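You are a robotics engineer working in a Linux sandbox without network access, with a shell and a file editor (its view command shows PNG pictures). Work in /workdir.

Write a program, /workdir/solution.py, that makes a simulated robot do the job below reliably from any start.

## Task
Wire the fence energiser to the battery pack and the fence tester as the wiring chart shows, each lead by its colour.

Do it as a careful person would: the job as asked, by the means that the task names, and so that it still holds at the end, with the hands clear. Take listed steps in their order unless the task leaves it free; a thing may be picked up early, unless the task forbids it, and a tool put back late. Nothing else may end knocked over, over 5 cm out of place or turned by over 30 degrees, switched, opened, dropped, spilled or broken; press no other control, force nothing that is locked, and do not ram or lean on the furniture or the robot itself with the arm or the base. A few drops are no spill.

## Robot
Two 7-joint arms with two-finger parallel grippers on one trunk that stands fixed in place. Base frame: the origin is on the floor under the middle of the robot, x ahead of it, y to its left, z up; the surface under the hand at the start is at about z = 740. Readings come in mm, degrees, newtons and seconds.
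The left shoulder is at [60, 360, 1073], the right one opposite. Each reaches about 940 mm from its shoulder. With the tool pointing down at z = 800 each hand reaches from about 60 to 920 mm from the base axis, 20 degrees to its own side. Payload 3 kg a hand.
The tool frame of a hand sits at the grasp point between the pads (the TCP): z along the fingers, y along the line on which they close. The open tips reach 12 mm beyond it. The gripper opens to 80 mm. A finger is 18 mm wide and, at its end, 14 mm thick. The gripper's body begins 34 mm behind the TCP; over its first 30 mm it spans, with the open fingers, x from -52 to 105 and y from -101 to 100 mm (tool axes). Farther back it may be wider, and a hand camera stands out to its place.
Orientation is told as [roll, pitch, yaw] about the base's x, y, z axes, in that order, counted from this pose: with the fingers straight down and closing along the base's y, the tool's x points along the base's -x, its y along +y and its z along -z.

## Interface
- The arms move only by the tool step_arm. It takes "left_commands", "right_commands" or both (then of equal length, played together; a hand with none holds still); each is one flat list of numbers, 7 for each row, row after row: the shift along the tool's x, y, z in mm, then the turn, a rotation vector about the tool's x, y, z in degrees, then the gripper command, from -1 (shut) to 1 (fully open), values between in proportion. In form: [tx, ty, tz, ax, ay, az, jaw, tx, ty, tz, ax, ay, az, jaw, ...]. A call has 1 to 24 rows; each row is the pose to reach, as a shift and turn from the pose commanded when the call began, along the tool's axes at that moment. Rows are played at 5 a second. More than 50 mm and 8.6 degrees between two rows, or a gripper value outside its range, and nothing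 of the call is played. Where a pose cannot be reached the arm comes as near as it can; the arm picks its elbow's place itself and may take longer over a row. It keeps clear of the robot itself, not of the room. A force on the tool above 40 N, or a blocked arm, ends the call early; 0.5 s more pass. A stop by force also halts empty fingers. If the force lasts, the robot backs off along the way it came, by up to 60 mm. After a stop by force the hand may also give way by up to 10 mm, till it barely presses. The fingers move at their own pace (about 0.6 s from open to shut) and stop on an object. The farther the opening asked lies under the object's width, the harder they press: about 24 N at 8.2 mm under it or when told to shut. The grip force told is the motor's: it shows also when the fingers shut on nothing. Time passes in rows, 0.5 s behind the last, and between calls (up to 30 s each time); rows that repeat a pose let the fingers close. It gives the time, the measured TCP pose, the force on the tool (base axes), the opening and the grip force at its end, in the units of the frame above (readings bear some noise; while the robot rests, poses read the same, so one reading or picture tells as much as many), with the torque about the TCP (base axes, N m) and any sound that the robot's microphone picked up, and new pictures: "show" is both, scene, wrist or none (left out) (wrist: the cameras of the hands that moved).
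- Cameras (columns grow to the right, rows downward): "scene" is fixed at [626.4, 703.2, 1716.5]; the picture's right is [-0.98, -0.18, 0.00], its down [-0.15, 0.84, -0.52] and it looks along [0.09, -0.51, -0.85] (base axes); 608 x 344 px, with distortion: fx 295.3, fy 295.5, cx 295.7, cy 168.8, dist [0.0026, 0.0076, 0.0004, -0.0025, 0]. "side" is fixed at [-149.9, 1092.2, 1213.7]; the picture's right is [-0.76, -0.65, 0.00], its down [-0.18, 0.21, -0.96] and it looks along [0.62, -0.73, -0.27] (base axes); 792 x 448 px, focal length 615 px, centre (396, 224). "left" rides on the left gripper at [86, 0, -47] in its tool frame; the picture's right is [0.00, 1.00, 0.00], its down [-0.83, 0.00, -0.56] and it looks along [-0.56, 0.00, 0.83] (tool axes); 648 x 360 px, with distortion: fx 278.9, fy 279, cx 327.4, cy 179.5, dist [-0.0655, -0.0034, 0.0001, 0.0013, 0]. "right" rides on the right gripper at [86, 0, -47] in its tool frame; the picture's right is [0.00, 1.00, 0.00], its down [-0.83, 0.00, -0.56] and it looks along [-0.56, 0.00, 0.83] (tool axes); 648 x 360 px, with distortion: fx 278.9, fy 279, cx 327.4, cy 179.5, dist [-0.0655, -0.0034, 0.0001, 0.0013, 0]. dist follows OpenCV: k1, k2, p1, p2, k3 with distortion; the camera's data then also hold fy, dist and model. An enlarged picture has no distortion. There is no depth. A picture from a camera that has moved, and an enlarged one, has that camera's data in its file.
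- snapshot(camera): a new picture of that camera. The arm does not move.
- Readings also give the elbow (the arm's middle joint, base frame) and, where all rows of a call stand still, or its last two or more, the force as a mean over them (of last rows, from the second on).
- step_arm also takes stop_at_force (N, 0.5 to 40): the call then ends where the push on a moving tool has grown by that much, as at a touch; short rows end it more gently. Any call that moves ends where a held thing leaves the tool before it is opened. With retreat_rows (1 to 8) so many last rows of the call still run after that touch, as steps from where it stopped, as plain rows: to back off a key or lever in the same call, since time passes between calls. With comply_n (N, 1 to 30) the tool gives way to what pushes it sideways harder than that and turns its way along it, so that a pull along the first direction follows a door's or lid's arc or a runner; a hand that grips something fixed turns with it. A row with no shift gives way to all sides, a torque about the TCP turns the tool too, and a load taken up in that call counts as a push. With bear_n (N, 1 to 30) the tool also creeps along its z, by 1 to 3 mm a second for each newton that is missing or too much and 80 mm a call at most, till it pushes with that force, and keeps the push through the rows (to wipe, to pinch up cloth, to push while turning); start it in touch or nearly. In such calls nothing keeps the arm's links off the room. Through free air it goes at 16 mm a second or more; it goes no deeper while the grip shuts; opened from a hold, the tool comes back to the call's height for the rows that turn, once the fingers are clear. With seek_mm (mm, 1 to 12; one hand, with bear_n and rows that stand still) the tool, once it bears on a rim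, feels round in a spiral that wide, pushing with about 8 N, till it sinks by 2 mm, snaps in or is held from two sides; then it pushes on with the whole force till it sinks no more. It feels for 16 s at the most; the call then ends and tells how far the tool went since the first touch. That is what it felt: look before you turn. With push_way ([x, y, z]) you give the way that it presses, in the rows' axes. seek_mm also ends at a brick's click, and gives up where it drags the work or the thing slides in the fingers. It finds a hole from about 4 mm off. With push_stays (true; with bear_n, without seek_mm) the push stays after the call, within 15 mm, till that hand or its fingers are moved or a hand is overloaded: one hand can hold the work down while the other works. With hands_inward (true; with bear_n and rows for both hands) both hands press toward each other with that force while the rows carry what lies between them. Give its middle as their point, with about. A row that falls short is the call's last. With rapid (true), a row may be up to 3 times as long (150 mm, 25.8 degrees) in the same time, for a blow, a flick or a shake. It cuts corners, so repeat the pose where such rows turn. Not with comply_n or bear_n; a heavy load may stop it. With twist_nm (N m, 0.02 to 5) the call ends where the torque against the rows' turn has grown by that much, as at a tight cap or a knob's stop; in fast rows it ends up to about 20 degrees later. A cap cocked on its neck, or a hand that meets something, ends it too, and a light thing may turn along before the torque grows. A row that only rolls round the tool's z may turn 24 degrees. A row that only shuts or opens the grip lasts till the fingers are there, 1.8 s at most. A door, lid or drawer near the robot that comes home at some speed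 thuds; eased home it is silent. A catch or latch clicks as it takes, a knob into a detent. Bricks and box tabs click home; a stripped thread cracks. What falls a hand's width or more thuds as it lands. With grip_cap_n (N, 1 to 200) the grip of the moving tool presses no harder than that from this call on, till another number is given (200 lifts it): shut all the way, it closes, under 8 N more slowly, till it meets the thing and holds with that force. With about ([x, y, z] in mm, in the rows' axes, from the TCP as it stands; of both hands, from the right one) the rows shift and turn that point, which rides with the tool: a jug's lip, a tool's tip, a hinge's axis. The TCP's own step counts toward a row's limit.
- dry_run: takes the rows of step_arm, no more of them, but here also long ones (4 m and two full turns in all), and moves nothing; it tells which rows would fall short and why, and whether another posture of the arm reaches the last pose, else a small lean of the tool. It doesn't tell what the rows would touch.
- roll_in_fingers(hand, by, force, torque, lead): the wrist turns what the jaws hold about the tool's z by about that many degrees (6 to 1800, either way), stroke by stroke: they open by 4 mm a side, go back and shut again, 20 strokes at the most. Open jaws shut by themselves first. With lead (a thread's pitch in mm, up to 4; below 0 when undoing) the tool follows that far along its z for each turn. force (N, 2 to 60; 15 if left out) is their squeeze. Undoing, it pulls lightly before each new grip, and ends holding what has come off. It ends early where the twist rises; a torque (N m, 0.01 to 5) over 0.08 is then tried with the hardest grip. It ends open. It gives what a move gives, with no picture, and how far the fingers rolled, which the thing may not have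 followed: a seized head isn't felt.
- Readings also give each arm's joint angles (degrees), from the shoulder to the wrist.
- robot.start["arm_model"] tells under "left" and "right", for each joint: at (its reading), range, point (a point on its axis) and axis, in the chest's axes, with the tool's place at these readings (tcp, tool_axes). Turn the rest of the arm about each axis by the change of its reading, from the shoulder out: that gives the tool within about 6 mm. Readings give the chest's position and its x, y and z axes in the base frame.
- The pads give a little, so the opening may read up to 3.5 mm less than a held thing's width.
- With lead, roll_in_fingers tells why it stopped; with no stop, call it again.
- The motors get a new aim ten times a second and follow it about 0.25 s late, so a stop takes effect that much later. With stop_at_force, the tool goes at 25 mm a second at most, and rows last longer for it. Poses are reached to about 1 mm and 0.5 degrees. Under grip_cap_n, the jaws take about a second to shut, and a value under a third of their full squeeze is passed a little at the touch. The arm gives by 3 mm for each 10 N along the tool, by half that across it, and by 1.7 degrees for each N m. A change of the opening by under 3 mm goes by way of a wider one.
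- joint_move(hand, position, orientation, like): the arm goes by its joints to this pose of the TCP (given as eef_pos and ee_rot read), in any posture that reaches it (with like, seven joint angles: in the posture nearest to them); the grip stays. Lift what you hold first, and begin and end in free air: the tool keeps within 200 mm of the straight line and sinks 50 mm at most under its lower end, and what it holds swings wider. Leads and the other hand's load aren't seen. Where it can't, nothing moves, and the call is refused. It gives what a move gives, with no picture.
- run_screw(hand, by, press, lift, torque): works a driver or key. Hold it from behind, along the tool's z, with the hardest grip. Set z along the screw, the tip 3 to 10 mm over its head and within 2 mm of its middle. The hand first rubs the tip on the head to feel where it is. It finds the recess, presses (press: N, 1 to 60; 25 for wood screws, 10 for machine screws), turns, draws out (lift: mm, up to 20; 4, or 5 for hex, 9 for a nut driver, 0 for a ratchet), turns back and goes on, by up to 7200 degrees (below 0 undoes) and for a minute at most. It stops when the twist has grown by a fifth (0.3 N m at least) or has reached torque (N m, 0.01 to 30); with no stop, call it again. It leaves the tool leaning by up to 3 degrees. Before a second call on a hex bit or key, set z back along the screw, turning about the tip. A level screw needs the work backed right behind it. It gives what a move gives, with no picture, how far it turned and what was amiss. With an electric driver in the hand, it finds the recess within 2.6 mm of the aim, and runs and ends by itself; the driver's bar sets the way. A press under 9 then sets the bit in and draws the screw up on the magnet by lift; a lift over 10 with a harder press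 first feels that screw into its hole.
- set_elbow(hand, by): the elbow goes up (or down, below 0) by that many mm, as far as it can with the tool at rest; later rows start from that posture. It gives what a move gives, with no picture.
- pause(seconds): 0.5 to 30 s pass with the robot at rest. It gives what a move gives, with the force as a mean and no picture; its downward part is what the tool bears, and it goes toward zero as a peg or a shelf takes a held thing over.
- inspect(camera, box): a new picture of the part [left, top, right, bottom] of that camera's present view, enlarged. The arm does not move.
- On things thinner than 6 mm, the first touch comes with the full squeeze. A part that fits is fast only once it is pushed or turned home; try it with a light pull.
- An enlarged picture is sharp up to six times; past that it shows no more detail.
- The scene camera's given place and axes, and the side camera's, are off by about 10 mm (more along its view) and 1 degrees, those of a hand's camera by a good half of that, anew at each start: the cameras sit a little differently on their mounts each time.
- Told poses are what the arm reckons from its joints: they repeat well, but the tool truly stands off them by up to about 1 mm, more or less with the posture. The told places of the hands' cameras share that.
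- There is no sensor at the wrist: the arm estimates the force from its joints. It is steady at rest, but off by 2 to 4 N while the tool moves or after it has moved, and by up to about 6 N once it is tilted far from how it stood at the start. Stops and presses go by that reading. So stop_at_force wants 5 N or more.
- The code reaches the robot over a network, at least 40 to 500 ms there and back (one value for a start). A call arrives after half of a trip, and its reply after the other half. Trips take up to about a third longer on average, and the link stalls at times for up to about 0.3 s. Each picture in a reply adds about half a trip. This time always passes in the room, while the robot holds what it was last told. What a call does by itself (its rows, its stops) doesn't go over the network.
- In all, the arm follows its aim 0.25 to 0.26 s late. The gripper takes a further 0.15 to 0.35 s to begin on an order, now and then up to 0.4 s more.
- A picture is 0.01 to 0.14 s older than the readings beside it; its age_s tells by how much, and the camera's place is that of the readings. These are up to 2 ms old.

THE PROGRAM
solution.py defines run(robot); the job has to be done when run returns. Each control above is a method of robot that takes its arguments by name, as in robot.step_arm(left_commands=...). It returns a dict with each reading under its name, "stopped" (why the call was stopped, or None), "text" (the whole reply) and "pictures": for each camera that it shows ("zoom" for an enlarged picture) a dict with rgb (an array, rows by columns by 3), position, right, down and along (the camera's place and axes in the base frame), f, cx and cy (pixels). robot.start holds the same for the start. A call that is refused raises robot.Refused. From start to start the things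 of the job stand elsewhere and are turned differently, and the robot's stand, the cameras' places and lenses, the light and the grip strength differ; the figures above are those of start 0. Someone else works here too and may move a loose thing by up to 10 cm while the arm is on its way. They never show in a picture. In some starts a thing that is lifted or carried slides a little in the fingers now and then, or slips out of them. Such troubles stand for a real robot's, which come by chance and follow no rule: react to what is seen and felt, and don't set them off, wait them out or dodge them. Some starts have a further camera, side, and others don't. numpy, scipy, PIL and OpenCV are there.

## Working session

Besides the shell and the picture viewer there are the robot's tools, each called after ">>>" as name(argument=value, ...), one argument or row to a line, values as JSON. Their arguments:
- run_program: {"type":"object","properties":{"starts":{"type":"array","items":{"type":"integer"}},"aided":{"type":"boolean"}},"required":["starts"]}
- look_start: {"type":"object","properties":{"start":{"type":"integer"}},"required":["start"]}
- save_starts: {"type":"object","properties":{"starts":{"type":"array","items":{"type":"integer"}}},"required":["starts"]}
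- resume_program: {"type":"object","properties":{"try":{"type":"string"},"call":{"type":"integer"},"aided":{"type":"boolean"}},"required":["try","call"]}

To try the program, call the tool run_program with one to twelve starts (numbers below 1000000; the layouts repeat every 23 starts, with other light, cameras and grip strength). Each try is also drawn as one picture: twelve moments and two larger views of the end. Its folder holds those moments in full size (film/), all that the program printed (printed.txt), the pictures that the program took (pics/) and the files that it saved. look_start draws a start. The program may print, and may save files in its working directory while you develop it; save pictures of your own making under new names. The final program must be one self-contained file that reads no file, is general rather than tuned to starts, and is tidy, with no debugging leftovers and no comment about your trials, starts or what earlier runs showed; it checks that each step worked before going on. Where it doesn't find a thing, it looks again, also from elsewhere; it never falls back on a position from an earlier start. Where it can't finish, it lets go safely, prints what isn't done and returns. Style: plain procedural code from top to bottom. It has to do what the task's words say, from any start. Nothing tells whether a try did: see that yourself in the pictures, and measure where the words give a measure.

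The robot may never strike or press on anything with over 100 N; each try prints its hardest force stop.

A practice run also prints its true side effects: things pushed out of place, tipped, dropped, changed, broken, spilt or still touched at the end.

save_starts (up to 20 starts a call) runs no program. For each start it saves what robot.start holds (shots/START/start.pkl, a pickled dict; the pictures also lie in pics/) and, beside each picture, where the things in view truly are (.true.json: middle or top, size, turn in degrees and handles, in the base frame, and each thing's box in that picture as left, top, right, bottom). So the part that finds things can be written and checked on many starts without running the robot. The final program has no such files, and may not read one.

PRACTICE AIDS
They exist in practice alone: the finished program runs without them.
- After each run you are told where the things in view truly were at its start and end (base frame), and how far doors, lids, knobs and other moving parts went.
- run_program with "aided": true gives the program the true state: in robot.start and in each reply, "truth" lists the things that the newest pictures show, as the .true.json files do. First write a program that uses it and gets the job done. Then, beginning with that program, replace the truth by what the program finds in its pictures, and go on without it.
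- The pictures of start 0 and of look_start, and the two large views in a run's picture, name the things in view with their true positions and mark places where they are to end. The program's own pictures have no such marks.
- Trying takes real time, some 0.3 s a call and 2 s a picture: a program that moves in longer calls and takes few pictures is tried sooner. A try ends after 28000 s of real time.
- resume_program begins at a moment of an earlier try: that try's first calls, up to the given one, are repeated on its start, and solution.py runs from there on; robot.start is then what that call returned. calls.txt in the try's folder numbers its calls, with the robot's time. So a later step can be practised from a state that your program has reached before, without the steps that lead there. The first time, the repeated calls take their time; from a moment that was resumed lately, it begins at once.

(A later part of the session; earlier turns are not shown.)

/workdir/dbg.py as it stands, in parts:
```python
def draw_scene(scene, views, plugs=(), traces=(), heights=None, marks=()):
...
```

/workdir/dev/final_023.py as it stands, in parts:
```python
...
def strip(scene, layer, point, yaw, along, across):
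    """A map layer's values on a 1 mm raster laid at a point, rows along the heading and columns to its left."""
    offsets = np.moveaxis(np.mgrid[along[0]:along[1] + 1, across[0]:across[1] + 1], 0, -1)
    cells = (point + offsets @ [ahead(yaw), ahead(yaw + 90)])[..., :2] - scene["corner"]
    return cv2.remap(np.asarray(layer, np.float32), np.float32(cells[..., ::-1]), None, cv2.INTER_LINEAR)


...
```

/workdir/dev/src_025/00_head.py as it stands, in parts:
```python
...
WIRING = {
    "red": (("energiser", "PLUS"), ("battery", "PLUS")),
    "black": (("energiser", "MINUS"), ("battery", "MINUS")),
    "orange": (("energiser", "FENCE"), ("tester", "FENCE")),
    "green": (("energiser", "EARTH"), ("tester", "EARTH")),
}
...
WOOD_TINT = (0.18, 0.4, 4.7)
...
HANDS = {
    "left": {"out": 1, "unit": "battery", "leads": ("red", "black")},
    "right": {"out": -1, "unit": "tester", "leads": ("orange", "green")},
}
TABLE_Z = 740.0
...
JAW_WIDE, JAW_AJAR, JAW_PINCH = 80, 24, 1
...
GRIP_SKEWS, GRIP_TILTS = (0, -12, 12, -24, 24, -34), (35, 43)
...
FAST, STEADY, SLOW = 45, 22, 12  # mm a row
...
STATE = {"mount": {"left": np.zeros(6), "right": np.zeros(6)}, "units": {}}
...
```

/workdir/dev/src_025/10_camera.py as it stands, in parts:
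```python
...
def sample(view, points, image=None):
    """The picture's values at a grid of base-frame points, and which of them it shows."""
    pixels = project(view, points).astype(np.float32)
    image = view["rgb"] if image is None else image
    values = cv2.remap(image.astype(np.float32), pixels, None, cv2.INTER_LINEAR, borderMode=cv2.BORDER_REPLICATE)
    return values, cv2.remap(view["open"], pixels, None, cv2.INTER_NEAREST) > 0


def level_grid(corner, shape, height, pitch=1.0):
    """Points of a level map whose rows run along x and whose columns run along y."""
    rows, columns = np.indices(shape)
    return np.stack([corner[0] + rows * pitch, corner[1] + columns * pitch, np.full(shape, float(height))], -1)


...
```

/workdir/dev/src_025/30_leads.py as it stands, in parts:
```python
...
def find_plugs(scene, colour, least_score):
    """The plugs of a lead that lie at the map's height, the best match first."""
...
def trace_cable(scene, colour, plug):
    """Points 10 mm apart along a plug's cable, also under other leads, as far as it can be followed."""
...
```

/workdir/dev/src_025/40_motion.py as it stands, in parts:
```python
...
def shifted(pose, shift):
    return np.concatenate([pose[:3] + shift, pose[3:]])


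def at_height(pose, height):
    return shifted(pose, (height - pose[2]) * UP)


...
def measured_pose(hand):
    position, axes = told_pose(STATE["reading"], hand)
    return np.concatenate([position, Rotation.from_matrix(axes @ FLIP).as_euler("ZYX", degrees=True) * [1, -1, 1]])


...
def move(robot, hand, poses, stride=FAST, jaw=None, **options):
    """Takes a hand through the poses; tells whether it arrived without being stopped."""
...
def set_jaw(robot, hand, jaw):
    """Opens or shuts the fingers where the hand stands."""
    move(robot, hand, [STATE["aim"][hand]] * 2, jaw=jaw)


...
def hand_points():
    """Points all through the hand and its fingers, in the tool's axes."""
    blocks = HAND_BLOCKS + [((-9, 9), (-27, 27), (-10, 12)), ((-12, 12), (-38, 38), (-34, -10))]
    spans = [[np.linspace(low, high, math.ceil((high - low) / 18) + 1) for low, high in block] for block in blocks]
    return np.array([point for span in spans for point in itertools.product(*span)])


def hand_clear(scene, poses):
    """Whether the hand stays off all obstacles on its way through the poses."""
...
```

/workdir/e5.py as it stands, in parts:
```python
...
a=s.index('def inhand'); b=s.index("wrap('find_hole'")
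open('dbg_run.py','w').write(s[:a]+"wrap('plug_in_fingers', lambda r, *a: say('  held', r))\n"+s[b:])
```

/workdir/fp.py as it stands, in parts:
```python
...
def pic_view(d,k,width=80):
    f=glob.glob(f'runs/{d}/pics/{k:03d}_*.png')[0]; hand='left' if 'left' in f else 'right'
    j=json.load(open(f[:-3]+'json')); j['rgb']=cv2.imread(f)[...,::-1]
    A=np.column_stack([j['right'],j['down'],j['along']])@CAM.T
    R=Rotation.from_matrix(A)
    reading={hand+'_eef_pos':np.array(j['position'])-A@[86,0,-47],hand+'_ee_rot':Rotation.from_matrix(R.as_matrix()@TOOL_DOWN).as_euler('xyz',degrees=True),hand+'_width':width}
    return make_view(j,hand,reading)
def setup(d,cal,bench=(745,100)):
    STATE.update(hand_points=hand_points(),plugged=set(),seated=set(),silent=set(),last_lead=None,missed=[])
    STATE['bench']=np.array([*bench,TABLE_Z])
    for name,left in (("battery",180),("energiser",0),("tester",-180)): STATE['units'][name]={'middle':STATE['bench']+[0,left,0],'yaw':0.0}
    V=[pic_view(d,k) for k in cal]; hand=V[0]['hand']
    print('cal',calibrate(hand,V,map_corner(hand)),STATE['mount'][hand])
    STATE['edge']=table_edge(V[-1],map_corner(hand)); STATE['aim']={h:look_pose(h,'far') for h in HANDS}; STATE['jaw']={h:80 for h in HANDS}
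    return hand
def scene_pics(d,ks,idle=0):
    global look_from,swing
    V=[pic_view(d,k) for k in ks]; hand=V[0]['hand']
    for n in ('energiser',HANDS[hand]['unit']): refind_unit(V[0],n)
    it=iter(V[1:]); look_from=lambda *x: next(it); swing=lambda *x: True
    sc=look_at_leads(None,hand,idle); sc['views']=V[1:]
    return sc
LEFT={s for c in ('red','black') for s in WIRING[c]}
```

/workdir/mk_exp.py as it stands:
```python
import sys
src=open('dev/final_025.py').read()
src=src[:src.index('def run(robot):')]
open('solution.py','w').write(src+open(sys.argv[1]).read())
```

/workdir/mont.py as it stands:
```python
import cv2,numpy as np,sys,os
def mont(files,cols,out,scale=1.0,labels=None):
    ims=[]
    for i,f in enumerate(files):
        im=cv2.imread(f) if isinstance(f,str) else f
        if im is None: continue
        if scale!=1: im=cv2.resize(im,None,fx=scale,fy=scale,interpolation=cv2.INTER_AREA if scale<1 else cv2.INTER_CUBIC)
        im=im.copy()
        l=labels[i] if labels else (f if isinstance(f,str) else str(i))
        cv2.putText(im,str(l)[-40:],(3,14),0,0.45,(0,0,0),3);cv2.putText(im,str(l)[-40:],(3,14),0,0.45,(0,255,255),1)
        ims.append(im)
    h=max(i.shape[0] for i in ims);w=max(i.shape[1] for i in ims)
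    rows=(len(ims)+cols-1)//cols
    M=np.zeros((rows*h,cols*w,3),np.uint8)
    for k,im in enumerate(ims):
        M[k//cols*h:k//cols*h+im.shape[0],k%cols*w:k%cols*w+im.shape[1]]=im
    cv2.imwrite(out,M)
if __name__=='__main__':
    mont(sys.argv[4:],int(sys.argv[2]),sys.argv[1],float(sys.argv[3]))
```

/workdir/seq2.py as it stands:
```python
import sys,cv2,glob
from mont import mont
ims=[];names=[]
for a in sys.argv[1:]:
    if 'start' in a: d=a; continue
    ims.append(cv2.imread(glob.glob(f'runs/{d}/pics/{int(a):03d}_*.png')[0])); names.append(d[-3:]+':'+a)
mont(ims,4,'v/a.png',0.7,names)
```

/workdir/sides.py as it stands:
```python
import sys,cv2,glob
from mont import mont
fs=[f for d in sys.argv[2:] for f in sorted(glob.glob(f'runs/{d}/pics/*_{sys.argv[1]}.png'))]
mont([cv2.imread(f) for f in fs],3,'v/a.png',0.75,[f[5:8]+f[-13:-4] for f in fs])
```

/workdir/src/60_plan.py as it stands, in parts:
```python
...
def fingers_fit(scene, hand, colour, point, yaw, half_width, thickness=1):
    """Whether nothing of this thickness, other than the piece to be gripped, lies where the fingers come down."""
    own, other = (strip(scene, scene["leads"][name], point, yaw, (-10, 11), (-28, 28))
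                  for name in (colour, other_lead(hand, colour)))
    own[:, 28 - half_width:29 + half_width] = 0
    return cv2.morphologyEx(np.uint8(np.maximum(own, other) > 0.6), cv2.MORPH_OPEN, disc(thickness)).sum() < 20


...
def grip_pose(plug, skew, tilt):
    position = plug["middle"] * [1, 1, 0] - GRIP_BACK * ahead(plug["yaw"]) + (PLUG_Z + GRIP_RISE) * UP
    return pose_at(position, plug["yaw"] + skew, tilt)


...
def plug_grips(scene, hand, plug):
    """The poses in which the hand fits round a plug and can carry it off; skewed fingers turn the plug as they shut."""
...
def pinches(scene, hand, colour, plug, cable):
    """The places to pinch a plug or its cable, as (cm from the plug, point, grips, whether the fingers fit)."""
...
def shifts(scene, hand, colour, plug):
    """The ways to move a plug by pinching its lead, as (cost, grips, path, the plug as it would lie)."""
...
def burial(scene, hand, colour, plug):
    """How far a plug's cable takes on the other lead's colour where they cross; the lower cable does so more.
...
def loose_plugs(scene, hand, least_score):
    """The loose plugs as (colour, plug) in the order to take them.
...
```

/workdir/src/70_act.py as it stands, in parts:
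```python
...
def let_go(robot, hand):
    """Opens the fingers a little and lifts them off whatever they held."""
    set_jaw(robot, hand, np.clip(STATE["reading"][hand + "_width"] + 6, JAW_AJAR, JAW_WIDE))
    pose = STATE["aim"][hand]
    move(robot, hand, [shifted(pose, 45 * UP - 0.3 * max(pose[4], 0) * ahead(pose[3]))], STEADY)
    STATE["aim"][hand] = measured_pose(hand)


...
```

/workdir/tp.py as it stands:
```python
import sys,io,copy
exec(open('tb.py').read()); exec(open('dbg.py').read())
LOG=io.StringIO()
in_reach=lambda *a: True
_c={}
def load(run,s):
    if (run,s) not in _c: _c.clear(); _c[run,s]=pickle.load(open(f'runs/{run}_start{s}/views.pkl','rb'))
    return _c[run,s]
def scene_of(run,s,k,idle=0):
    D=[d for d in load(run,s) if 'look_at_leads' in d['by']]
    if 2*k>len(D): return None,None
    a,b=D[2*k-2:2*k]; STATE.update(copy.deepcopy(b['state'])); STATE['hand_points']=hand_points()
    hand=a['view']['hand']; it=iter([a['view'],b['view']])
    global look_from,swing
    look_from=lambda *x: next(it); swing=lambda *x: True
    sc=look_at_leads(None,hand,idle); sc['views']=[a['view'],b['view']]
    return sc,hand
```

View /workdir/v/a.png

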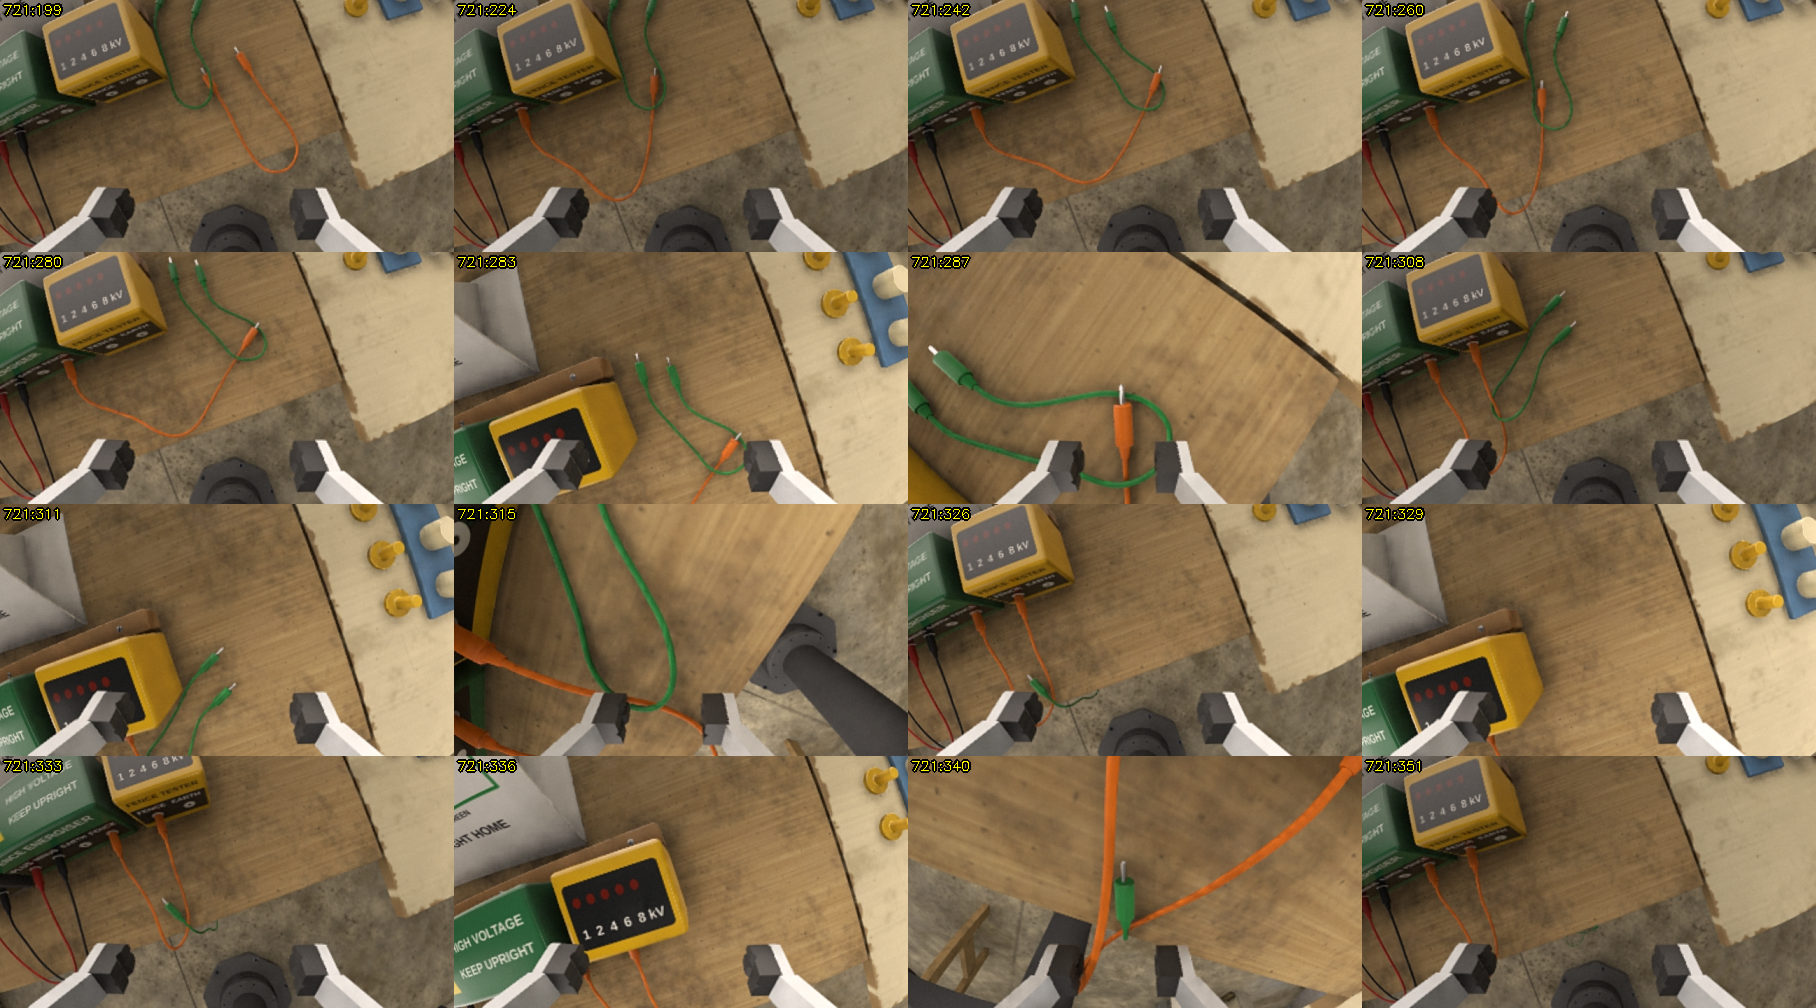

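```bash
cd /workdir && cat > t30.py <<'EOF'
exec(open('fp.py').read())
def show(sc,hand,n=6,which=(0,)):
    P=loose_plugs(sc,hand,0.6-0.035*sc['idle']); print([(c,p['middle'][:2].round(),p['yaw'],round(float(p['score']),2)) for c,p in P],STATE['edge'])
    for w in which:
        if len(P)<=w: break
        c,p=P[w]
        print('grips',[g.round() for g in plug_grips(sc,hand,p)][:1],fingers_fit(sc, hand, c, grip_pose(p, 0, 0)[:3], p["yaw"], 10))
        print('  ',[(st,pt[:2].round().tolist(),len(g),bool(f)) for st,pt,g,f in pinches(sc,hand,c,p,trace_cable(sc,c,p))])
        S=sorted(shifts(sc,hand,c,p),key=lambda s:s[0])
        for s in S[:n]:
            moved=s[3]
            ok=any(hand_clear(sc, [grip_pose(moved, np.clip(-moved["yaw"], -12, 12), tilt)]) for tilt in GRIP_TILTS)
            g=[x for x in s[1] if hand_clear(sc,([x]+[shifted(x,pl) for pl in s[2]])[::-1])]
            print('   ',round(s[0]),ok,len(g),s[1][0].round(),s[2][-1].round(),s[3]['middle'].round(),round(s[3]['yaw']))
    return P
EOF
cat > t31.py <<'EOF'
exec(open('t30.py').read())
d='031_start721'; hand=setup(d,(15,17,20,22),(745,100))
STATE['plugged']=set(LEFT)
sc=scene_pics(d,(196,199,202),0); P=show(sc,hand,2)
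print([(c,burial(sc,hand,c,p)) for c,p in P])
STATE['plugged']=LEFT|{WIRING['orange'][0]}
for ks in ((221,224,227),(240,242,245),(258,260,264),(278,280,283)):
    sc=scene_pics(d,ks,0); P=show(sc,hand,2);print([(c,burial(sc,hand,c,p)) for c,p in P])
STATE['plugged']=LEFT|set(WIRING['orange'])
sc=scene_pics(d,(305,308,311),0); show(sc,hand)
EOF
python t31.py; sed -n 255,300p runs/031_start721/calls.txt | awk '{printf "%s:%s:%s ", $1, $2, substr($4,1,3)}'; python seq2.py 031_start715 30 33 141 145 149 152 157 160
```

```text
cal True [ 9.74  2.5   2.37 -0.02 -0.17  0.08]
[('orange', array([ 722., -270.]), 11.0, 0.86), ('green', array([ 885., -173.]), -36.0, 0.85), ('green', array([ 846., -228.]), -36.0, 0.86)] 556.0
grips [array([ 716., -271.,  756.,   11.,   35.,    0.])] True
   [(0, [722.0, -270.0], 35, True), (1, [686.0, -277.0], 25, True), (3, [667.0, -282.0], 25, True), (5, [647.0, -287.0], 25, True), (7, [628.0, -293.0], 25, True), (9, [609.0, -299.0], 25, True), (11, [590.0, -304.0], 25, True), (13, [570.0, -305.0], 25, True)]
    47 True 25 [ 570. -305.  752.   -0.    0.    0.] [-48.  40.  16.] [ 678. -272.  746.] -5
    47 True 25 [ 570. -305.  752.   -0.    0.    0.] [-48.  20.  16.] [ 678. -275.  746.] 2
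[('orange', np.float64(-0.0)), ('green', np.float64(0.43310651183128357)), ('green', np.float64(0.43377208709716797))]
[('orange', array([ 711., -186.]), -24.0, 0.79), ('green', array([ 884., -172.]), -36.0, 0.86), ('green', array([ 845., -229.]), -36.0, 0.86)] 556.0
grips [array([ 704., -183.,  756.,  -12.,   35.,    0.])] False
   [(0, [711.0, -186.0], 7, True), (1, [677.0, -171.0], 9, False), (3, [659.0, -162.0], 11, True), (5, [641.0, -154.0], 16, True), (7, [623.0, -145.0], 21, True), (9, [605.0, -135.0], 24, True), (11, [589.0, -124.0], 25, True), (13, [573.0, -112.0], 25, True), (23, [574.0, -31.0], 25, True), (25, [592.0, -22.0], 25, True)]
    77 True 7 [ 711. -186.  759.   -9.   30.    0.] [-27. -80.  16.] [ 684. -266.  746.] -49
    82 True 7 [ 711. -186.  759.   -9.   30.    0.] [ -27. -100.   16.] [ 684. -286.  746.] -53
[('orange', np.float64(0.6760825365781784)), ('green', np.float64(0.304104208946228)), ('green', np.float64(0.3062663972377777))]
[('orange', array([ 686., -262.]), -44.0, 0.81), ('green', array([ 856., -174.]), -5.0, 0.88), ('green', array([ 817., -228.]), 0.0, 0.88)] 556.0
grips [array([ 681., -257.,  756.,  -44.,   35.,    0.])] False
   [(0, [686.0, -262.0], 32, True), (1, [659.0, -237.0], 23, False), (3, [644.0, -223.0], 25, False), (5, [630.0, -209.0], 25, True), (7, [616.0, -194.0], 25, True), (9, [603.0, -179.0], 25, True), (11, [591.0, -163.0], 25, True), (13, [579.0, -147.0], 25, True), (15, [570.0, -129.0], 25, True), (17, [567.0, -110.0], 25, True), (19, [570.0, -90.0], 25, True), (21, [580.0, -73.0], 23, True), (23, [594.0, -58.0], 20, True), (25, [609.0, -45.0], 18, True)]
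    74 False 1 [ 616. -194.  752.  -48.    0.    0.] [ 86. 140.  16.] [ 680. -149.  746.] -103
    80 False 3 [ 616. -194.  752.  -48.    0.    0.] [ 68. 140.  16.] [ 671. -150.  746.] -97
[('orange', np.float64(0.7208840101957321)), ('green', np.float64(1.156312882900238)), ('green', np.float64(1.1226661801338196))]
[('orange', array([ 702., -146.]), -20.0, 0.81), ('green', array([ 855., -174.]), -32.0, 0.86), ('green', array([ 808., -219.]), -38.0, 0.87)] 556.0
grips [array([ 695., -144.,  756.,  -20.,   43.,    0.])] False
   [(0, [702.0, -146.0], 4, True), (1, [667.0, -134.0], 5, False), (3, [648.0, -127.0], 13, False), (5, [629.0, -120.0], 18, True), (7, [611.0, -112.0], 23, True), (9, [593.0, -103.0], 25, True), (11, [576.0, -92.0], 25, True)]
    86 True 4 [ 702. -146.  759.  -20.   43.    0.] [ -18. -120.   16.] [ 684. -266.  746.] -53
    89 True 4 [ 702. -146.  759.  -20.   43.    0.] [-18.  80.  16.] [684. -66. 746.] 6
[('orange', np.float64(0.5525389313697815)), ('green', np.float64(0.4214869737625122)), ('green', np.float64(0.37623000144958496))]
[('orange', array([ 681., -266.]), -55.0, 0.75), ('green', array([ 838., -180.]), -4.0, 0.88), ('green', array([ 816., -224.]), -2.0, 0.87)] 556.0
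grips [array([ 677., -260.,  756.,  -55.,   35.,    0.])] True
   [(0, [681.0, -266.0], 31, True), (1, [660.0, -236.0], 23, False), (3, [647.0, -220.0], 22, True), (5, [635.0, -204.0], 24, True), (7, [622.0, -189.0], 25, True), (9, [609.0, -174.0], 25, True), (11, [596.0, -159.0], 25, True), (13, [583.0, -143.0], 25, True), (15, [572.0, -127.0], 25, True), (17, [566.0, -108.0], 25, True), (19, [568.0, -88.0], 25, True), (21, [578.0, -70.0], 23, True), (23, [592.0, -56.0], 21, True), (25, [607.0, -43.0], 17, True)]
    76 False 0 [ 609. -174.  752.  -49.    0.    0.] [111. 140.  16.] [ 685. -145.  746.] -111
    81 False 1 [ 609. -174.  752.  -49.    0.    0.] [ 93. 140.  16.] [ 676. -148.  746.] -106
[('orange', np.float64(0.7488048523664474)), ('green', np.float64(0.22085049748420715)), ('green', np.float64(0.362276166677475))]
[('green', array([ 772., -190.]), -64.0, 0.88), ('green', array([ 716., -189.]), -67.0, 0.88)] 556.0
grips [] True
   [(0, [772.0, -190.0], 3, True), (1, [756.0, -157.0], 0, True), (3, [744.0, -141.0], 0, True), (5, [730.0, -127.0], 0, True), (7, [717.0, -112.0], 0, True), (9, [704.0, -97.0], 0, True), (11, [692.0, -81.0], 0, True), (13, [679.0, -65.0], 0, True), (15, [669.0, -48.0], 1, False), (17, [655.0, -34.0], 9, False), (19, [636.0, -28.0], 16, False), (21, [617.0, -35.0], 12, False), (23, [611.0, -53.0], 16, True), (25, [617.0, -72.0], 18, True)]
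    85 True 18 [617. -72. 754. -63.  15.   0.] [-131.  -20.   16.] [ 674. -147.  746.] -43
    95 True 18 [617. -72. 754. -63.  15.   0.] [-131.    0.   16.] [ 669. -139.  746.] -47
    103 False 18 [617. -72. 754. -63.  15.   0.] [-113.    0.   16.] [ 685. -145.  746.] -49
    108 False 3 [ 772. -190.  758.  -79.  -15.    0.] [-88. -80.  16.] [ 684. -270.  746.] -97
    110 True 18 [617. -72. 754. -63.  15.   0.] [-131. -180.   16.] [ 673. -195.  746.] -10
    111 True 3 [ 772. -190.  758.  -79.  -15.    0.] [ -88. -100.   16.] [ 684. -290.  746.] -97
255:568.2:ste 256:571.1:ste 257:572.1:ste 258:575.2:ste 259:577.4:ste 260:579.6:ste 261:581.0:ste 262:582.9:ste 263:584.3:ste 264:586.5:ste 265:586.5:sna 266:593.0:ste 267:593.1:sna 268:594.4:joi 269:596.6:ste 270:596.7:sna 271:598.7:dry 272:601.7:ste 273:606.1:ste 274:606.1:sna 275:609.6:ste 276:611.2:ste 277:617.9:ste 278:619.1:ste 279:620.5:ste 280:621.8:ste 281:625.8:ste 282:625.9:sna 283:632.0:ste 284:632.0:sna 285:633.1:joi 286:635.3:ste 287:635.3:sna 288:638.4:ste 289:638.5:sna 290:644.1:ste 291:644.2:sna 292:645.0:joi 293:647.2:ste 294:647.3:sna 295:648.2:dry 296:651.4:ste 297:655.7:ste 298:655.8:sna 299:659.3:ste 300:660.8:ste 
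```

View /workdir/v/a.png

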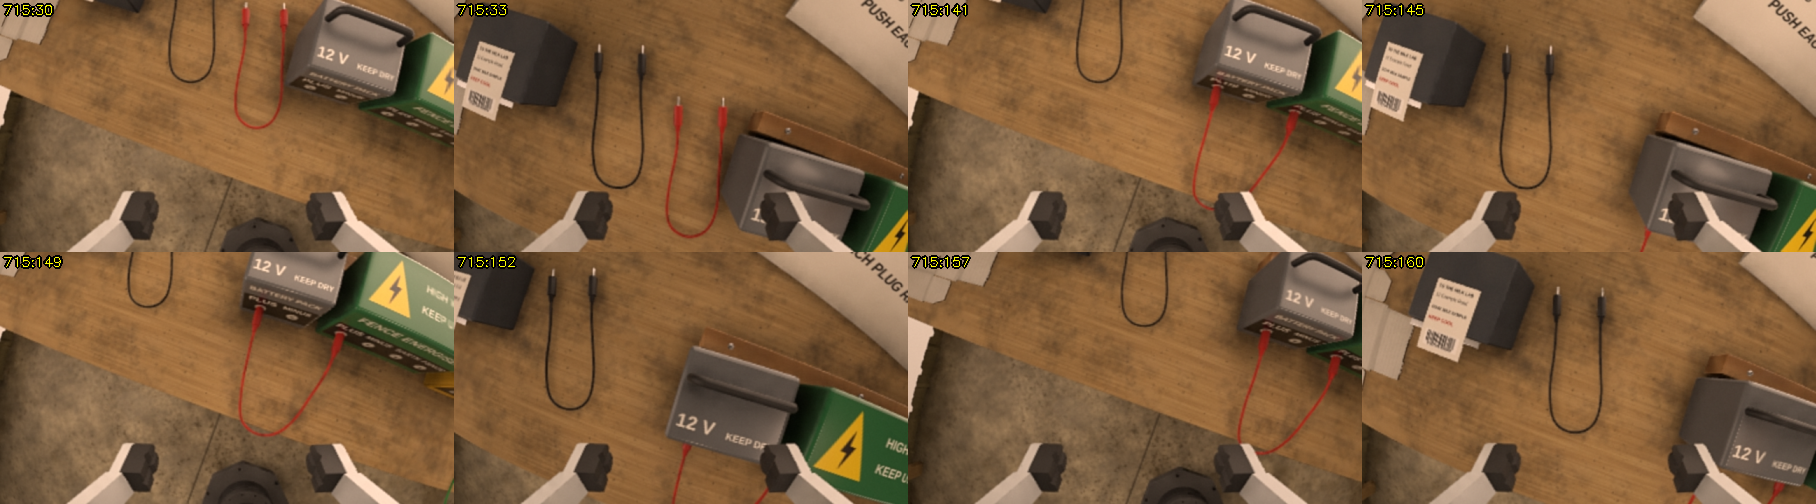

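```bash
cd /workdir && cat > t32.py <<'EOF'
exec(open('t30.py').read())
d='031_start715'; hand=setup(d,(4,6,9,12),(745,100))
ims=[]
for ks,pl in (((27,30,33),set()),((139,141,145),set(WIRING['red']))):
    STATE['plugged']=pl
    sc=scene_pics(d,ks,0); P=show(sc,hand,2); print('side',sc['side'])
    for v in sc['views']:
        red, green, blue = cv2.split(np.log(cv2.GaussianBlur(v["rgb"].astype(np.float32), (0, 0), 0.7) + 8))
        image = np.dstack([red - green, green - blue, green])
        woody = (v["open"] > 0) & (np.abs(image[..., :2] - WOOD_TINT[:2]) < [0.13, 0.25]).all(2)
        print(woody.mean(),np.median(image[woody],0),np.median(image.reshape(-1,3),0))
    print({c:[(p['middle'][:2].round(),round(float(p['score']),2)) for p in find_plugs(sc,c,0.2)] for c in ('red','black')})
    ims.append(draw_scene(sc,sc['views'],[p for c,p in P],[],sc['heights'],[]))
    ims.append(np.uint8(255*np.dstack([sc['leads']['black'],0.4*sc['bare'],sc['leads']['red']])))
mont(ims,4,'v/a.png',0.55,['a']*4)
EOF
python t32.py
```

```text
cal True [-6.37 -5.35  4.64 -0.63  0.59 -1.56]
[] 553.0
side inf
0.3279963991769547 [0.22 0.32 4.6 ] [0.31 0.46 4.67]
0.17053755144032923 [0.19 0.2  4.85] [0.33 0.48 4.54]
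{'red': [(array([829., 448.]), 0.59), (array([852., 386.]), 0.59)], 'black': []}
[] 553.0
side inf
0.3241126543209877 [0.22 0.32 4.61] [0.31 0.46 4.68]
0.17585305212620028 [0.19 0.2  4.89] [0.33 0.48 4.63]
{'red': [(array([720., 301.]), 0.47), (array([730., 155.]), 0.46)], 'black': []}
```

View /workdir/v/a.png

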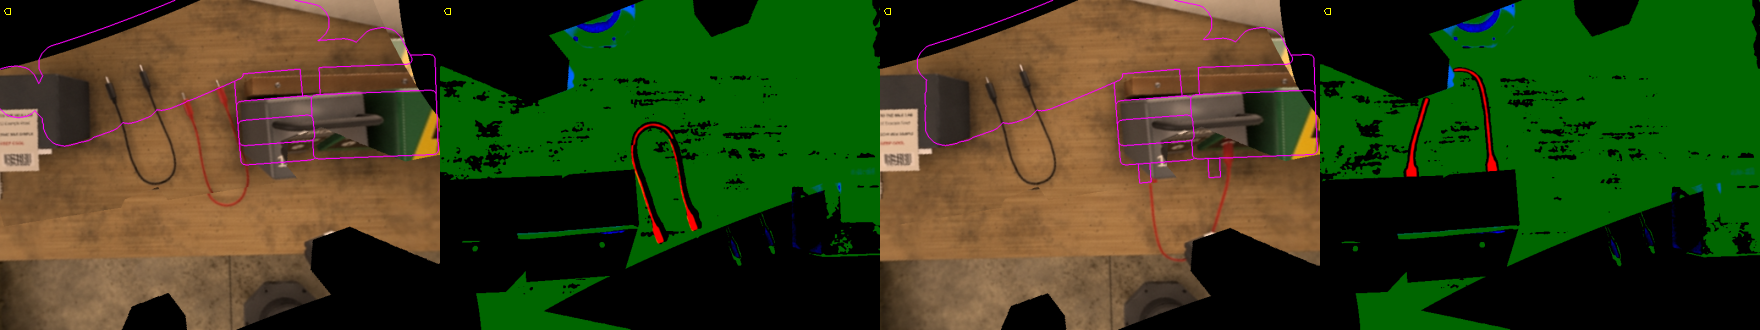

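```bash
cd /workdir && cat > t33.py <<'EOF'
exec(open('fp.py').read())
import os
def raw(v):
    red, green, blue = cv2.split(np.log(cv2.GaussianBlur(v["rgb"].astype(np.float32), (0, 0), 0.7) + 8))
    return np.dstack([red - green, green - blue, green])
R=[]
for dd in sorted(glob.glob('runs/01[4-9]_*')+glob.glob('runs/02[0-5]_*')+glob.glob('runs/03*')):
    d=dd[5:]
    for hand in HANDS:
        ks=[int(os.path.basename(f)[:3]) for f in sorted(glob.glob(f'{dd}/pics/*_{hand}.png'))]
        if len(ks)<5 or ks[0]!=0: continue
        V=[pic_view(d,k) for k in ks[:5]]
        out=HANDS[hand]['out']; bench=V[1]['tool'][0]-[-65,out*380,200]
        grid=level_grid(bench[:2]+[-160,out*280-100],(100,200),TABLE_Z)
        row=[]
        w=np.median(sample(V[4],grid,raw(V[4]))[0].reshape(-1,3),0)
        for v in V:
            im=raw(v); f=im[v['open']==0]; f=f[f[:,2]-f[:,1]>np.percentile(f[:,2]-f[:,1],85)]
            woody = (v["open"] > 0) & (np.abs(im[..., :2] - WOOD_TINT[:2]) < [0.13, 0.25]).all(2)
            row.append([np.median(f,0),np.median(im[woody],0)])
        R.append((d,hand,w,np.array(row)))
pickle.dump(R,open('dev/wood.pkl','wb'))
W=np.array([r[2] for r in R]); A=np.array([r[3] for r in R])
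q=[0,2,16,50,84,98,100]
print(len(R)); print('wood',np.percentile(W,q,axis=0).T)
for i,n in enumerate('start turned far sockets near'.split()):
    print(n,'wood-finger\n',np.percentile(W-A[:,i,0],q,axis=0).T[:2]); print('  wood-est\n',np.percentile(W-A[:,i,1],q,axis=0).T[:2])
EOF
python t33.py
```

```text
256
wood [[0.09 0.1  0.14 0.17 0.2  0.25 0.34]
 [0.3  0.32 0.35 0.39 0.42 0.47 0.5 ]
 [4.2  4.31 4.47 4.64 4.79 4.94 5.07]]
start wood-finger
 [[0.01 0.06 0.1  0.14 0.18 0.24 0.29]
 [0.08 0.12 0.16 0.25 0.36 0.41 0.43]]
  wood-est
 [[-0.06 -0.03  0.01  0.04  0.07  0.12  0.21]
 [-0.04 -0.02  0.    0.04  0.09  0.15  0.18]]
turned wood-finger
 [[0.15 0.15 0.17 0.18 0.19 0.2  0.21]
 [0.29 0.31 0.33 0.35 0.36 0.38 0.4 ]]
  wood-est
 [[-0.01 -0.01 -0.    0.01  0.01  0.02  0.11]
 [-0.01 -0.01 -0.    0.01  0.02  0.02  0.17]]
far wood-finger
 [[0.13 0.15 0.17 0.18 0.18 0.2  0.23]
 [0.31 0.33 0.34 0.35 0.37 0.39 0.44]]
  wood-est
 [[-0.01 -0.01 -0.    0.    0.01  0.01  0.15]
 [-0.02 -0.01 -0.01  0.    0.01  0.02  0.3 ]]
sockets wood-finger
 [[0.12 0.15 0.17 0.18 0.19 0.19 0.22]
 [0.32 0.33 0.34 0.35 0.37 0.39 0.4 ]]
  wood-est
 [[-0.   -0.    0.    0.    0.01  0.01  0.13]
 [-0.01 -0.01 -0.    0.    0.01  0.01  0.23]]
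near wood-finger
 [[0.13 0.15 0.17 0.18 0.19 0.2  0.22]
 [0.32 0.33 0.34 0.36 0.37 0.39 0.41]]
  wood-est
 [[-0.   -0.    0.    0.01  0.02  0.03  0.11]
 [-0.01 -0.    0.    0.01  0.03  0.06  0.18]]
```

```bash
cd /workdir && cat > t34.py <<'EOF'
exec(open('fp.py').read())
import os,random
def raw(v):
    red, green, blue = cv2.split(np.log(cv2.GaussianBlur(v["rgb"].astype(np.float32), (0, 0), 0.7) + 8))
    return np.dstack([red - green, green - blue, green])
def old(im,o):
    woody = (o > 0) & (np.abs(im[..., :2] - WOOD_TINT[:2]) < [0.13, 0.25]).all(2)
    return np.median(im[woody],0) if woody.sum()>500/9 else np.array(WOOD_TINT)
def new(im,o,p=85,w=(0.1,0.2)):
    px=im[(o>0)&(np.abs(im[..., :2] - WOOD_TINT[:2]) < [0.3, 0.35]).all(2)]
    if len(px)<500/9: return np.array(WOOD_TINT)
    top=np.percentile(px[:,0],p)
    return np.median(px[px[:,0]>top-w[0]],0)
R=pickle.load(open('dev/wood.pkl','rb')); random.seed(1); E=[];N=[]
for d,hand,w,_ in R:
    ks=[int(os.path.basename(f)[:3]) for f in sorted(glob.glob(f'runs/{d}/pics/*_{hand}.png'))]
    for k in [0]+random.sample(ks[1:],min(12,len(ks)-1)):
        v=pic_view(d,k); im=raw(v)[::3,::3]; o=v['open'][::3,::3]
        E.append([old(im,o)-w,new(im,o)-w,new(im,o,90,(0.1,))-w,new(im,o,90,(0.08,))-w,new(im,o,90,(0.12,))-w]); N.append((d,hand,k))
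E=np.array(E); st=np.array([n[2]==0 for n in N]); q=[0,0.5,2,16,50,84,98,99.5,100]
for j in range(5):
    print(j,'start',np.percentile(E[st,j],q,axis=0).T[:2].round(2).tolist()); print('  other',np.percentile(E[~st,j],q,axis=0).T[:2].round(2).tolist())
for j in (2,3):
  for i in np.argsort(-np.abs(E[:,j,:2]).sum(1)*~st)[:8]: print(j,N[i],E[i,0,:2],E[i,j,:2])
EOF
python t34.py
```

```text
0 start [[-0.21, -0.16, -0.12, -0.07, -0.04, -0.01, 0.03, 0.04, 0.06], [-0.18, -0.17, -0.15, -0.09, -0.04, -0.0, 0.02, 0.04, 0.04]]
  other [[-0.15, -0.09, -0.02, -0.01, -0.0, 0.0, 0.01, 0.01, 0.02], [-0.3, -0.13, -0.04, -0.01, -0.0, 0.0, 0.01, 0.01, 0.02]]
1 start [[-0.17, -0.15, -0.11, -0.05, -0.02, 0.01, 0.04, 0.07, 0.09], [-0.18, -0.15, -0.11, -0.05, -0.02, 0.0, 0.04, 0.04, 0.05]]
  other [[-0.12, -0.02, -0.01, -0.01, -0.0, 0.0, 0.01, 0.02, 0.03], [-0.15, -0.02, -0.01, -0.01, -0.0, 0.0, 0.01, 0.02, 0.04]]
2 start [[-0.17, -0.14, -0.1, -0.04, -0.01, 0.02, 0.05, 0.07, 0.09], [-0.16, -0.13, -0.09, -0.04, -0.01, 0.01, 0.04, 0.05, 0.06]]
  other [[-0.12, -0.02, -0.01, -0.01, -0.0, 0.0, 0.01, 0.02, 0.03], [-0.15, -0.02, -0.01, -0.01, -0.0, 0.0, 0.01, 0.02, 0.04]]
3 start [[-0.16, -0.12, -0.09, -0.04, -0.01, 0.02, 0.06, 0.08, 0.09], [-0.1, -0.09, -0.07, -0.03, -0.01, 0.02, 0.05, 0.05, 0.06]]
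  other [[-0.12, -0.01, -0.01, -0.01, -0.0, 0.0, 0.01, 0.02, 0.03], [-0.15, -0.01, -0.01, -0.01, -0.0, 0.0, 0.01, 0.02, 0.04]]
4 start [[-0.19, -0.16, -0.14, -0.07, -0.04, -0.01, 0.03, 0.05, 0.08], [-0.18, -0.17, -0.14, -0.08, -0.04, -0.01, 0.03, 0.03, 0.04]]
  other [[-0.12, -0.02, -0.01, -0.01, -0.0, 0.0, 0.01, 0.02, 0.03], [-0.16, -0.03, -0.02, -0.01, -0.0, 0.0, 0.01, 0.02, 0.04]]
2 ('020_start322', 'right', 216) [-0.12 -0.15] [-0.12 -0.15]
2 ('015_start230', 'right', 267) [-0.09 -0.14] [-0.08 -0.12]
2 ('015_start230', 'right', 19) [0.   0.02] [0.02 0.04]
2 ('031_start720', 'right', 274) [0.01 0.01] [0.03 0.02]
2 ('031_start720', 'right', 278) [0.02 0.02] [0.02 0.02]
2 ('015_start235', 'right', 225) [0.02 0.01] [0.03 0.02]
2 ('031_start720', 'right', 225) [0.01 0.01] [0.02 0.02]
2 ('031_start720', 'right', 207) [0.01 0.01] [0.02 0.02]
3 ('020_start322', 'right', 216) [-0.12 -0.15] [-0.12 -0.15]
3 ('015_start230', 'right', 19) [0.   0.02] [0.02 0.04]
3 ('031_start720', 'right', 274) [0.01 0.01] [0.03 0.02]
3 ('015_start235', 'right', 225) [0.02 0.01] [0.03 0.02]
3 ('031_start720', 'right', 278) [0.02 0.02] [0.02 0.02]
3 ('031_start720', 'right', 225) [0.01 0.01] [0.02 0.02]
3 ('031_start720', 'right', 207) [0.01 0.01] [0.02 0.02]
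3 ('015_start230', 'right', 208) [-0.    0.01] [0.01 0.03]
```

```bash
cd /workdir && cat > exp4.py <<'EOF'
def run(robot):
    STATE.update(reading=robot.start, hand_points=hand_points())
    STATE.update(jaw={"left":80,"right":robot.start["right_width"]})
    STATE.update(aim={hand: measured_pose(hand) for hand in HANDS})
    hand="right"; grip=STATE["aim"][hand]; print(grip, robot.start["right_width"])
    def snap():
        r=STATE["reading"]; print(measured_pose(hand).round(),r["right_width"],r["right_contact_force"],r["stopped"])
        robot.snapshot(camera="right")
    snap(); set_jaw(robot,hand,JAW_PINCH); snap()
    move(robot,hand,[shifted(grip,[0,0,16]),shifted(grip,[-60,-10,16])],SLOW,stop_at_force=7); snap()
    move(robot,hand,[shifted(grip,[-131,-20,16])],SLOW,stop_at_force=7); snap()
    move(robot, hand, [at_height(STATE["aim"][hand], grip[2] + 5)], stop_at_force=8)
    set_jaw(robot,hand,24); snap()
    let_go(robot,hand); snap()
EOF
python mk_exp.py exp4.py
```

```text
(no output)
```

>>> resume_program(
  try="031_start721",
  call=275,
)

```text
start 721: the program ran to its end; ended at 625 s after 13 calls; force stops 0; side effects: fe green lead is still touched; picture: runs/032_start721/film.png
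truly, at the start (base frame, mm): red lead middle [633.0, 397.0, 743.0]; red plug middle [746.0, 448.0, 746.0], turned -82.0 degrees; red plug middle [755.0, 380.0, 746.0], turned -82.0 degrees; black lead middle [795.0, 498.0, 743.0]; black plug middle [894.0, 561.0, 746.0], turned -65.0 degrees; black plug middle [923.0, 500.0, 746.0], turned -65.0 degrees; green lead middle [757.0, -172.0, 746.0]; green plug middle [887.0, -175.0, 746.0], turned -126.0 degrees; green plug middle [847.0, -230.0, 746.0], turned -126.0 degrees; orange lead middle [602.0, -261.0, 743.0]; orange plug middle [711.0, -204.0, 746.0], turned -78.0 degrees; orange plug middle [725.0, -270.0, 746.0], turned -78.0 degrees; battery pack middle [776.0, 288.0, 811.0], turned -88.0 degrees; fence tester middle [789.0, -79.0, 795.0], turned -90.0 degrees
truly, at the end (base frame, mm): red lead middle [606.0, 237.0, 758.0]; red plug middle [712.0, 312.0, 780.0], turned -88.0 degrees; red plug middle [728.0, 177.0, 780.0], turned -88.0 degrees; black lead middle [607.0, 197.0, 759.0]; black plug middle [713.0, 260.0, 780.0], turned -88.0 degrees; black plug middle [729.0, 128.0, 780.0], turned -88.0 degrees; green lead middle [565.0, -87.0, 772.0]; green plug middle [697.0, -139.0, 747.0], turned -142.0 degrees; green plug middle [607.0, -168.0, 748.0], turned -134.0 degrees; orange lead middle [615.0, -23.0, 784.0]; orange plug middle [732.0, -51.0, 780.0], turned 89.0 degrees; orange plug middle [732.0, 27.0, 780.0], turned -88.0 degrees; fence tester middle [794.0, -79.0, 795.0], turned -92.0 degrees; battery pack middle [776.0, 288.0, 811.0], turned -88.0 degrees; label middle [788.0, 695.0, 815.0], turned -90.0 degrees; fence energiser middle [793.0, 104.0, 800.0], turned -88.0 degrees
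[ 6.14900000e+02 -7.33000000e+01  7.54100000e+02 -6.37000000e+01
  1.50000000e+01  6.36110936e-15] 24.3
[615. -73. 754. -64.  15.   0.] 24.3 [0.5, -1.3, 1.7] None
[615. -73. 754. -64.  15.   0.] 1.9 [0.9, -1.0, 0.5] None
[555. -84. 770. -64.  15.   0.] 1.9 [0.0, -0.4, 0.9] None
[485. -94. 770. -64.  15.   0.] 1.9 [0.6, 0.1, 0.9] None
[484. -93. 759. -64.  15.   0.] 23.9 [-0.4, -1.0, 0.8] None
[482. -90. 804. -64.  15.   0.] 29.8 [-0.2, -0.3, 0.6] None
```

```bash
cd /workdir && cp dev/final_031.py solution.py; cat runs/032_start721/printed.txt; python sides.py right 032_start721
```

```text
[ 6.14900000e+02 -7.33000000e+01  7.54100000e+02 -6.37000000e+01
  1.50000000e+01  6.36110936e-15] 24.3
[615. -73. 754. -64.  15.   0.] 24.3 [0.5, -1.3, 1.7] None
[615. -73. 754. -64.  15.   0.] 1.9 [0.9, -1.0, 0.5] None
[555. -84. 770. -64.  15.   0.] 1.9 [0.0, -0.4, 0.9] None
[485. -94. 770. -64.  15.   0.] 1.9 [0.6, 0.1, 0.9] None
[484. -93. 759. -64.  15.   0.] 23.9 [-0.4, -1.0, 0.8] None
[482. -90. 804. -64.  15.   0.] 29.8 [-0.2, -0.3, 0.6] None
```

View /workdir/v/a.png

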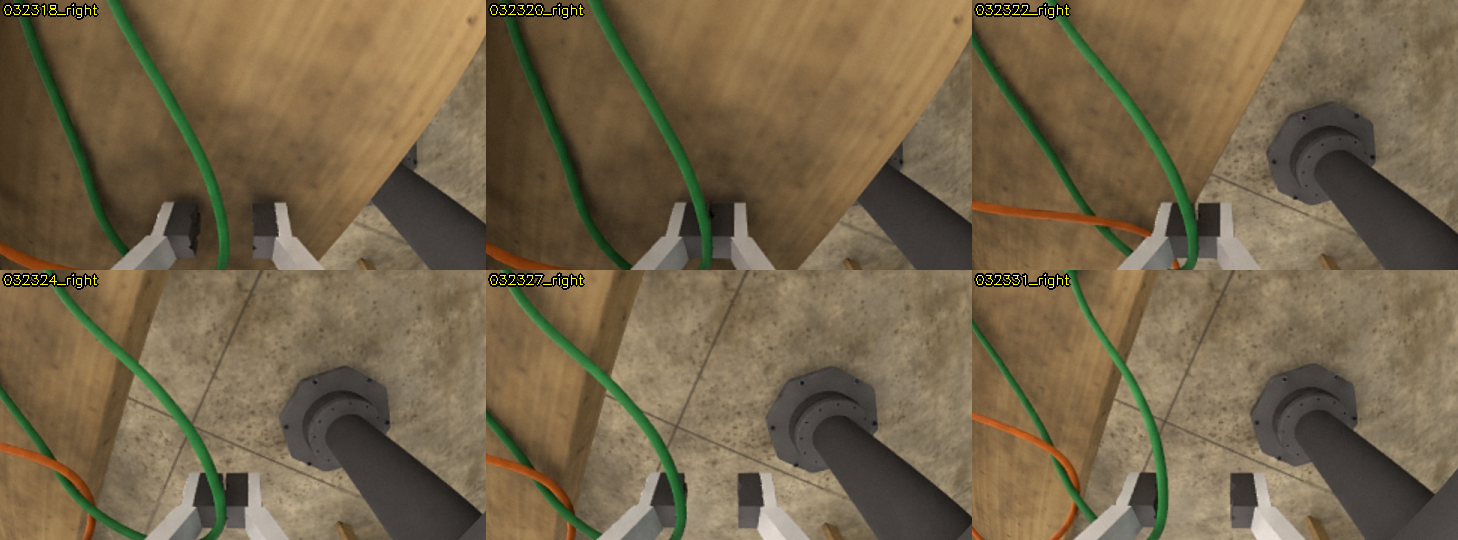

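```bash
cd /workdir && cat > t35.py <<'EOF'
import glob,re,collections
import numpy as np
W=[]
for f in sorted(glob.glob('runs/0[123]*/log.txt')):
    if f[5:8]<'014': continue
    on=False
    for l in open(f):
        if ' TUG ' in l: on=True; tug=l; ws=[]
        elif on and ' w ' in l:
            w=float(re.search(r' w (\S+)',l)[1])
            if w<8: ws.append(w)
            elif ws: W.append((ws[0],ws[-1],f[5:-8],tug.strip()[:60])); on=False
        elif ' MAP ' in l: on=False
print(len(W)); print(sorted(collections.Counter(w[0] for w in W).items()))
for w in sorted(W)[:16]: print(w)
EOF
python t35.py; grep -n "JAW_PINCH" dev/final_023.py | head -3
```

```text
321
[(0.6, 1), (0.8, 2), (1.1, 1), (1.3, 1), (1.4, 2), (1.6, 1), (1.7, 1), (1.8, 3), (1.9, 1), (2.0, 3), (2.1, 8), (2.2, 20), (2.3, 32), (2.4, 54), (2.5, 26), (2.6, 34), (2.7, 34), (2.8, 35), (2.9, 22), (3.0, 17), (3.1, 18), (3.2, 4), (3.4, 1)]
(0.6, 0.3, '015_start241', '446.1 TUG green [ 656.8 -131.4  755.6  -44.2   30. ] -> [ 61')
(0.8, 0.8, '014_start228', '270.9 TUG black [713.9 609.8 755.6  77.9  30. ] -> [502.9 46')
(0.8, 0.8, '019_start305', '292.6 TUG red [673.9 386.7 755.6 -30.8  43. ] -> [486.5 346.')
(1.1, 1.1, '014_start228', '232.6 TUG black [724.9 627.2 755.6  43.8  43. ] -> [484.9 56')
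(1.3, 1.3, '020_start322', '590.9 TUG orange [ 692.  -145.5  755.2    5.9   43. ] -> [62')
(1.4, 1.4, '014_start228', '834.8 TUG orange [ 690.9 -183.1  755.6  -17.2   30. ] -> [ 5')
(1.4, 1.4, '015_start239', '604.7 TUG orange [ 668.2 -182.1  755.6  -37.5   30. ] -> [ 6')
(1.6, 0.9, '017_start283', '266.9 TUG black [677.9 262.9 755.6  21.   43. ] -> [485.9 38')
(1.7, 1.7, '014_start228', '337.6 TUG black [717.  590.2 755.6  87.9  30. ] -> [502.9 51')
(1.8, 1.8, '017_start283', '1181.1 TUG orange [ 674.8 -182.5  755.6  -17.3   30. ] -> [ ')
(1.8, 1.8, '020_start322', '724.3 TUG orange [ 640.9 -210.5  755.2  -56.1   30. ] -> [ 6')
(1.8, 1.8, '024_start536', '565.0 TUG orange [ 706.1 -197.8  755.2   -9.7   30. ] -> [ 6')
(1.9, 1.9, '024_start513', '670.8 TUG orange [ 685.7 -185.2  755.2  -17.6   30. ] -> [ 5')
(2.0, 2.0, '015_start232', '507.3 TUG orange [ 619.1 -314.2  752.7  -57.3    0. ] -> [ 5')
(2.0, 2.0, '019_start318', '179.9 TUG black [618.2 668.3 752.7  53.8   0. ] -> [488.1 56')
(2.0, 2.0, '020_start322', '60.1 TUG red [684.2 370.  754.2 105.9 -15. ] -> [503.4 470. ')
69:JAW_WIDE, JAW_AJAR, JAW_PINCH = 80, 24, 1
70:BARREL_WIDTHS, LEAD_WIDTHS = (9.5, 14), (JAW_PINCH + 0.6, 36)
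961:    held = close_on(robot, hand, grip, max(breadth + 13, JAW_AJAR), LEAD_WIDTHS, JAW_PINCH)
```

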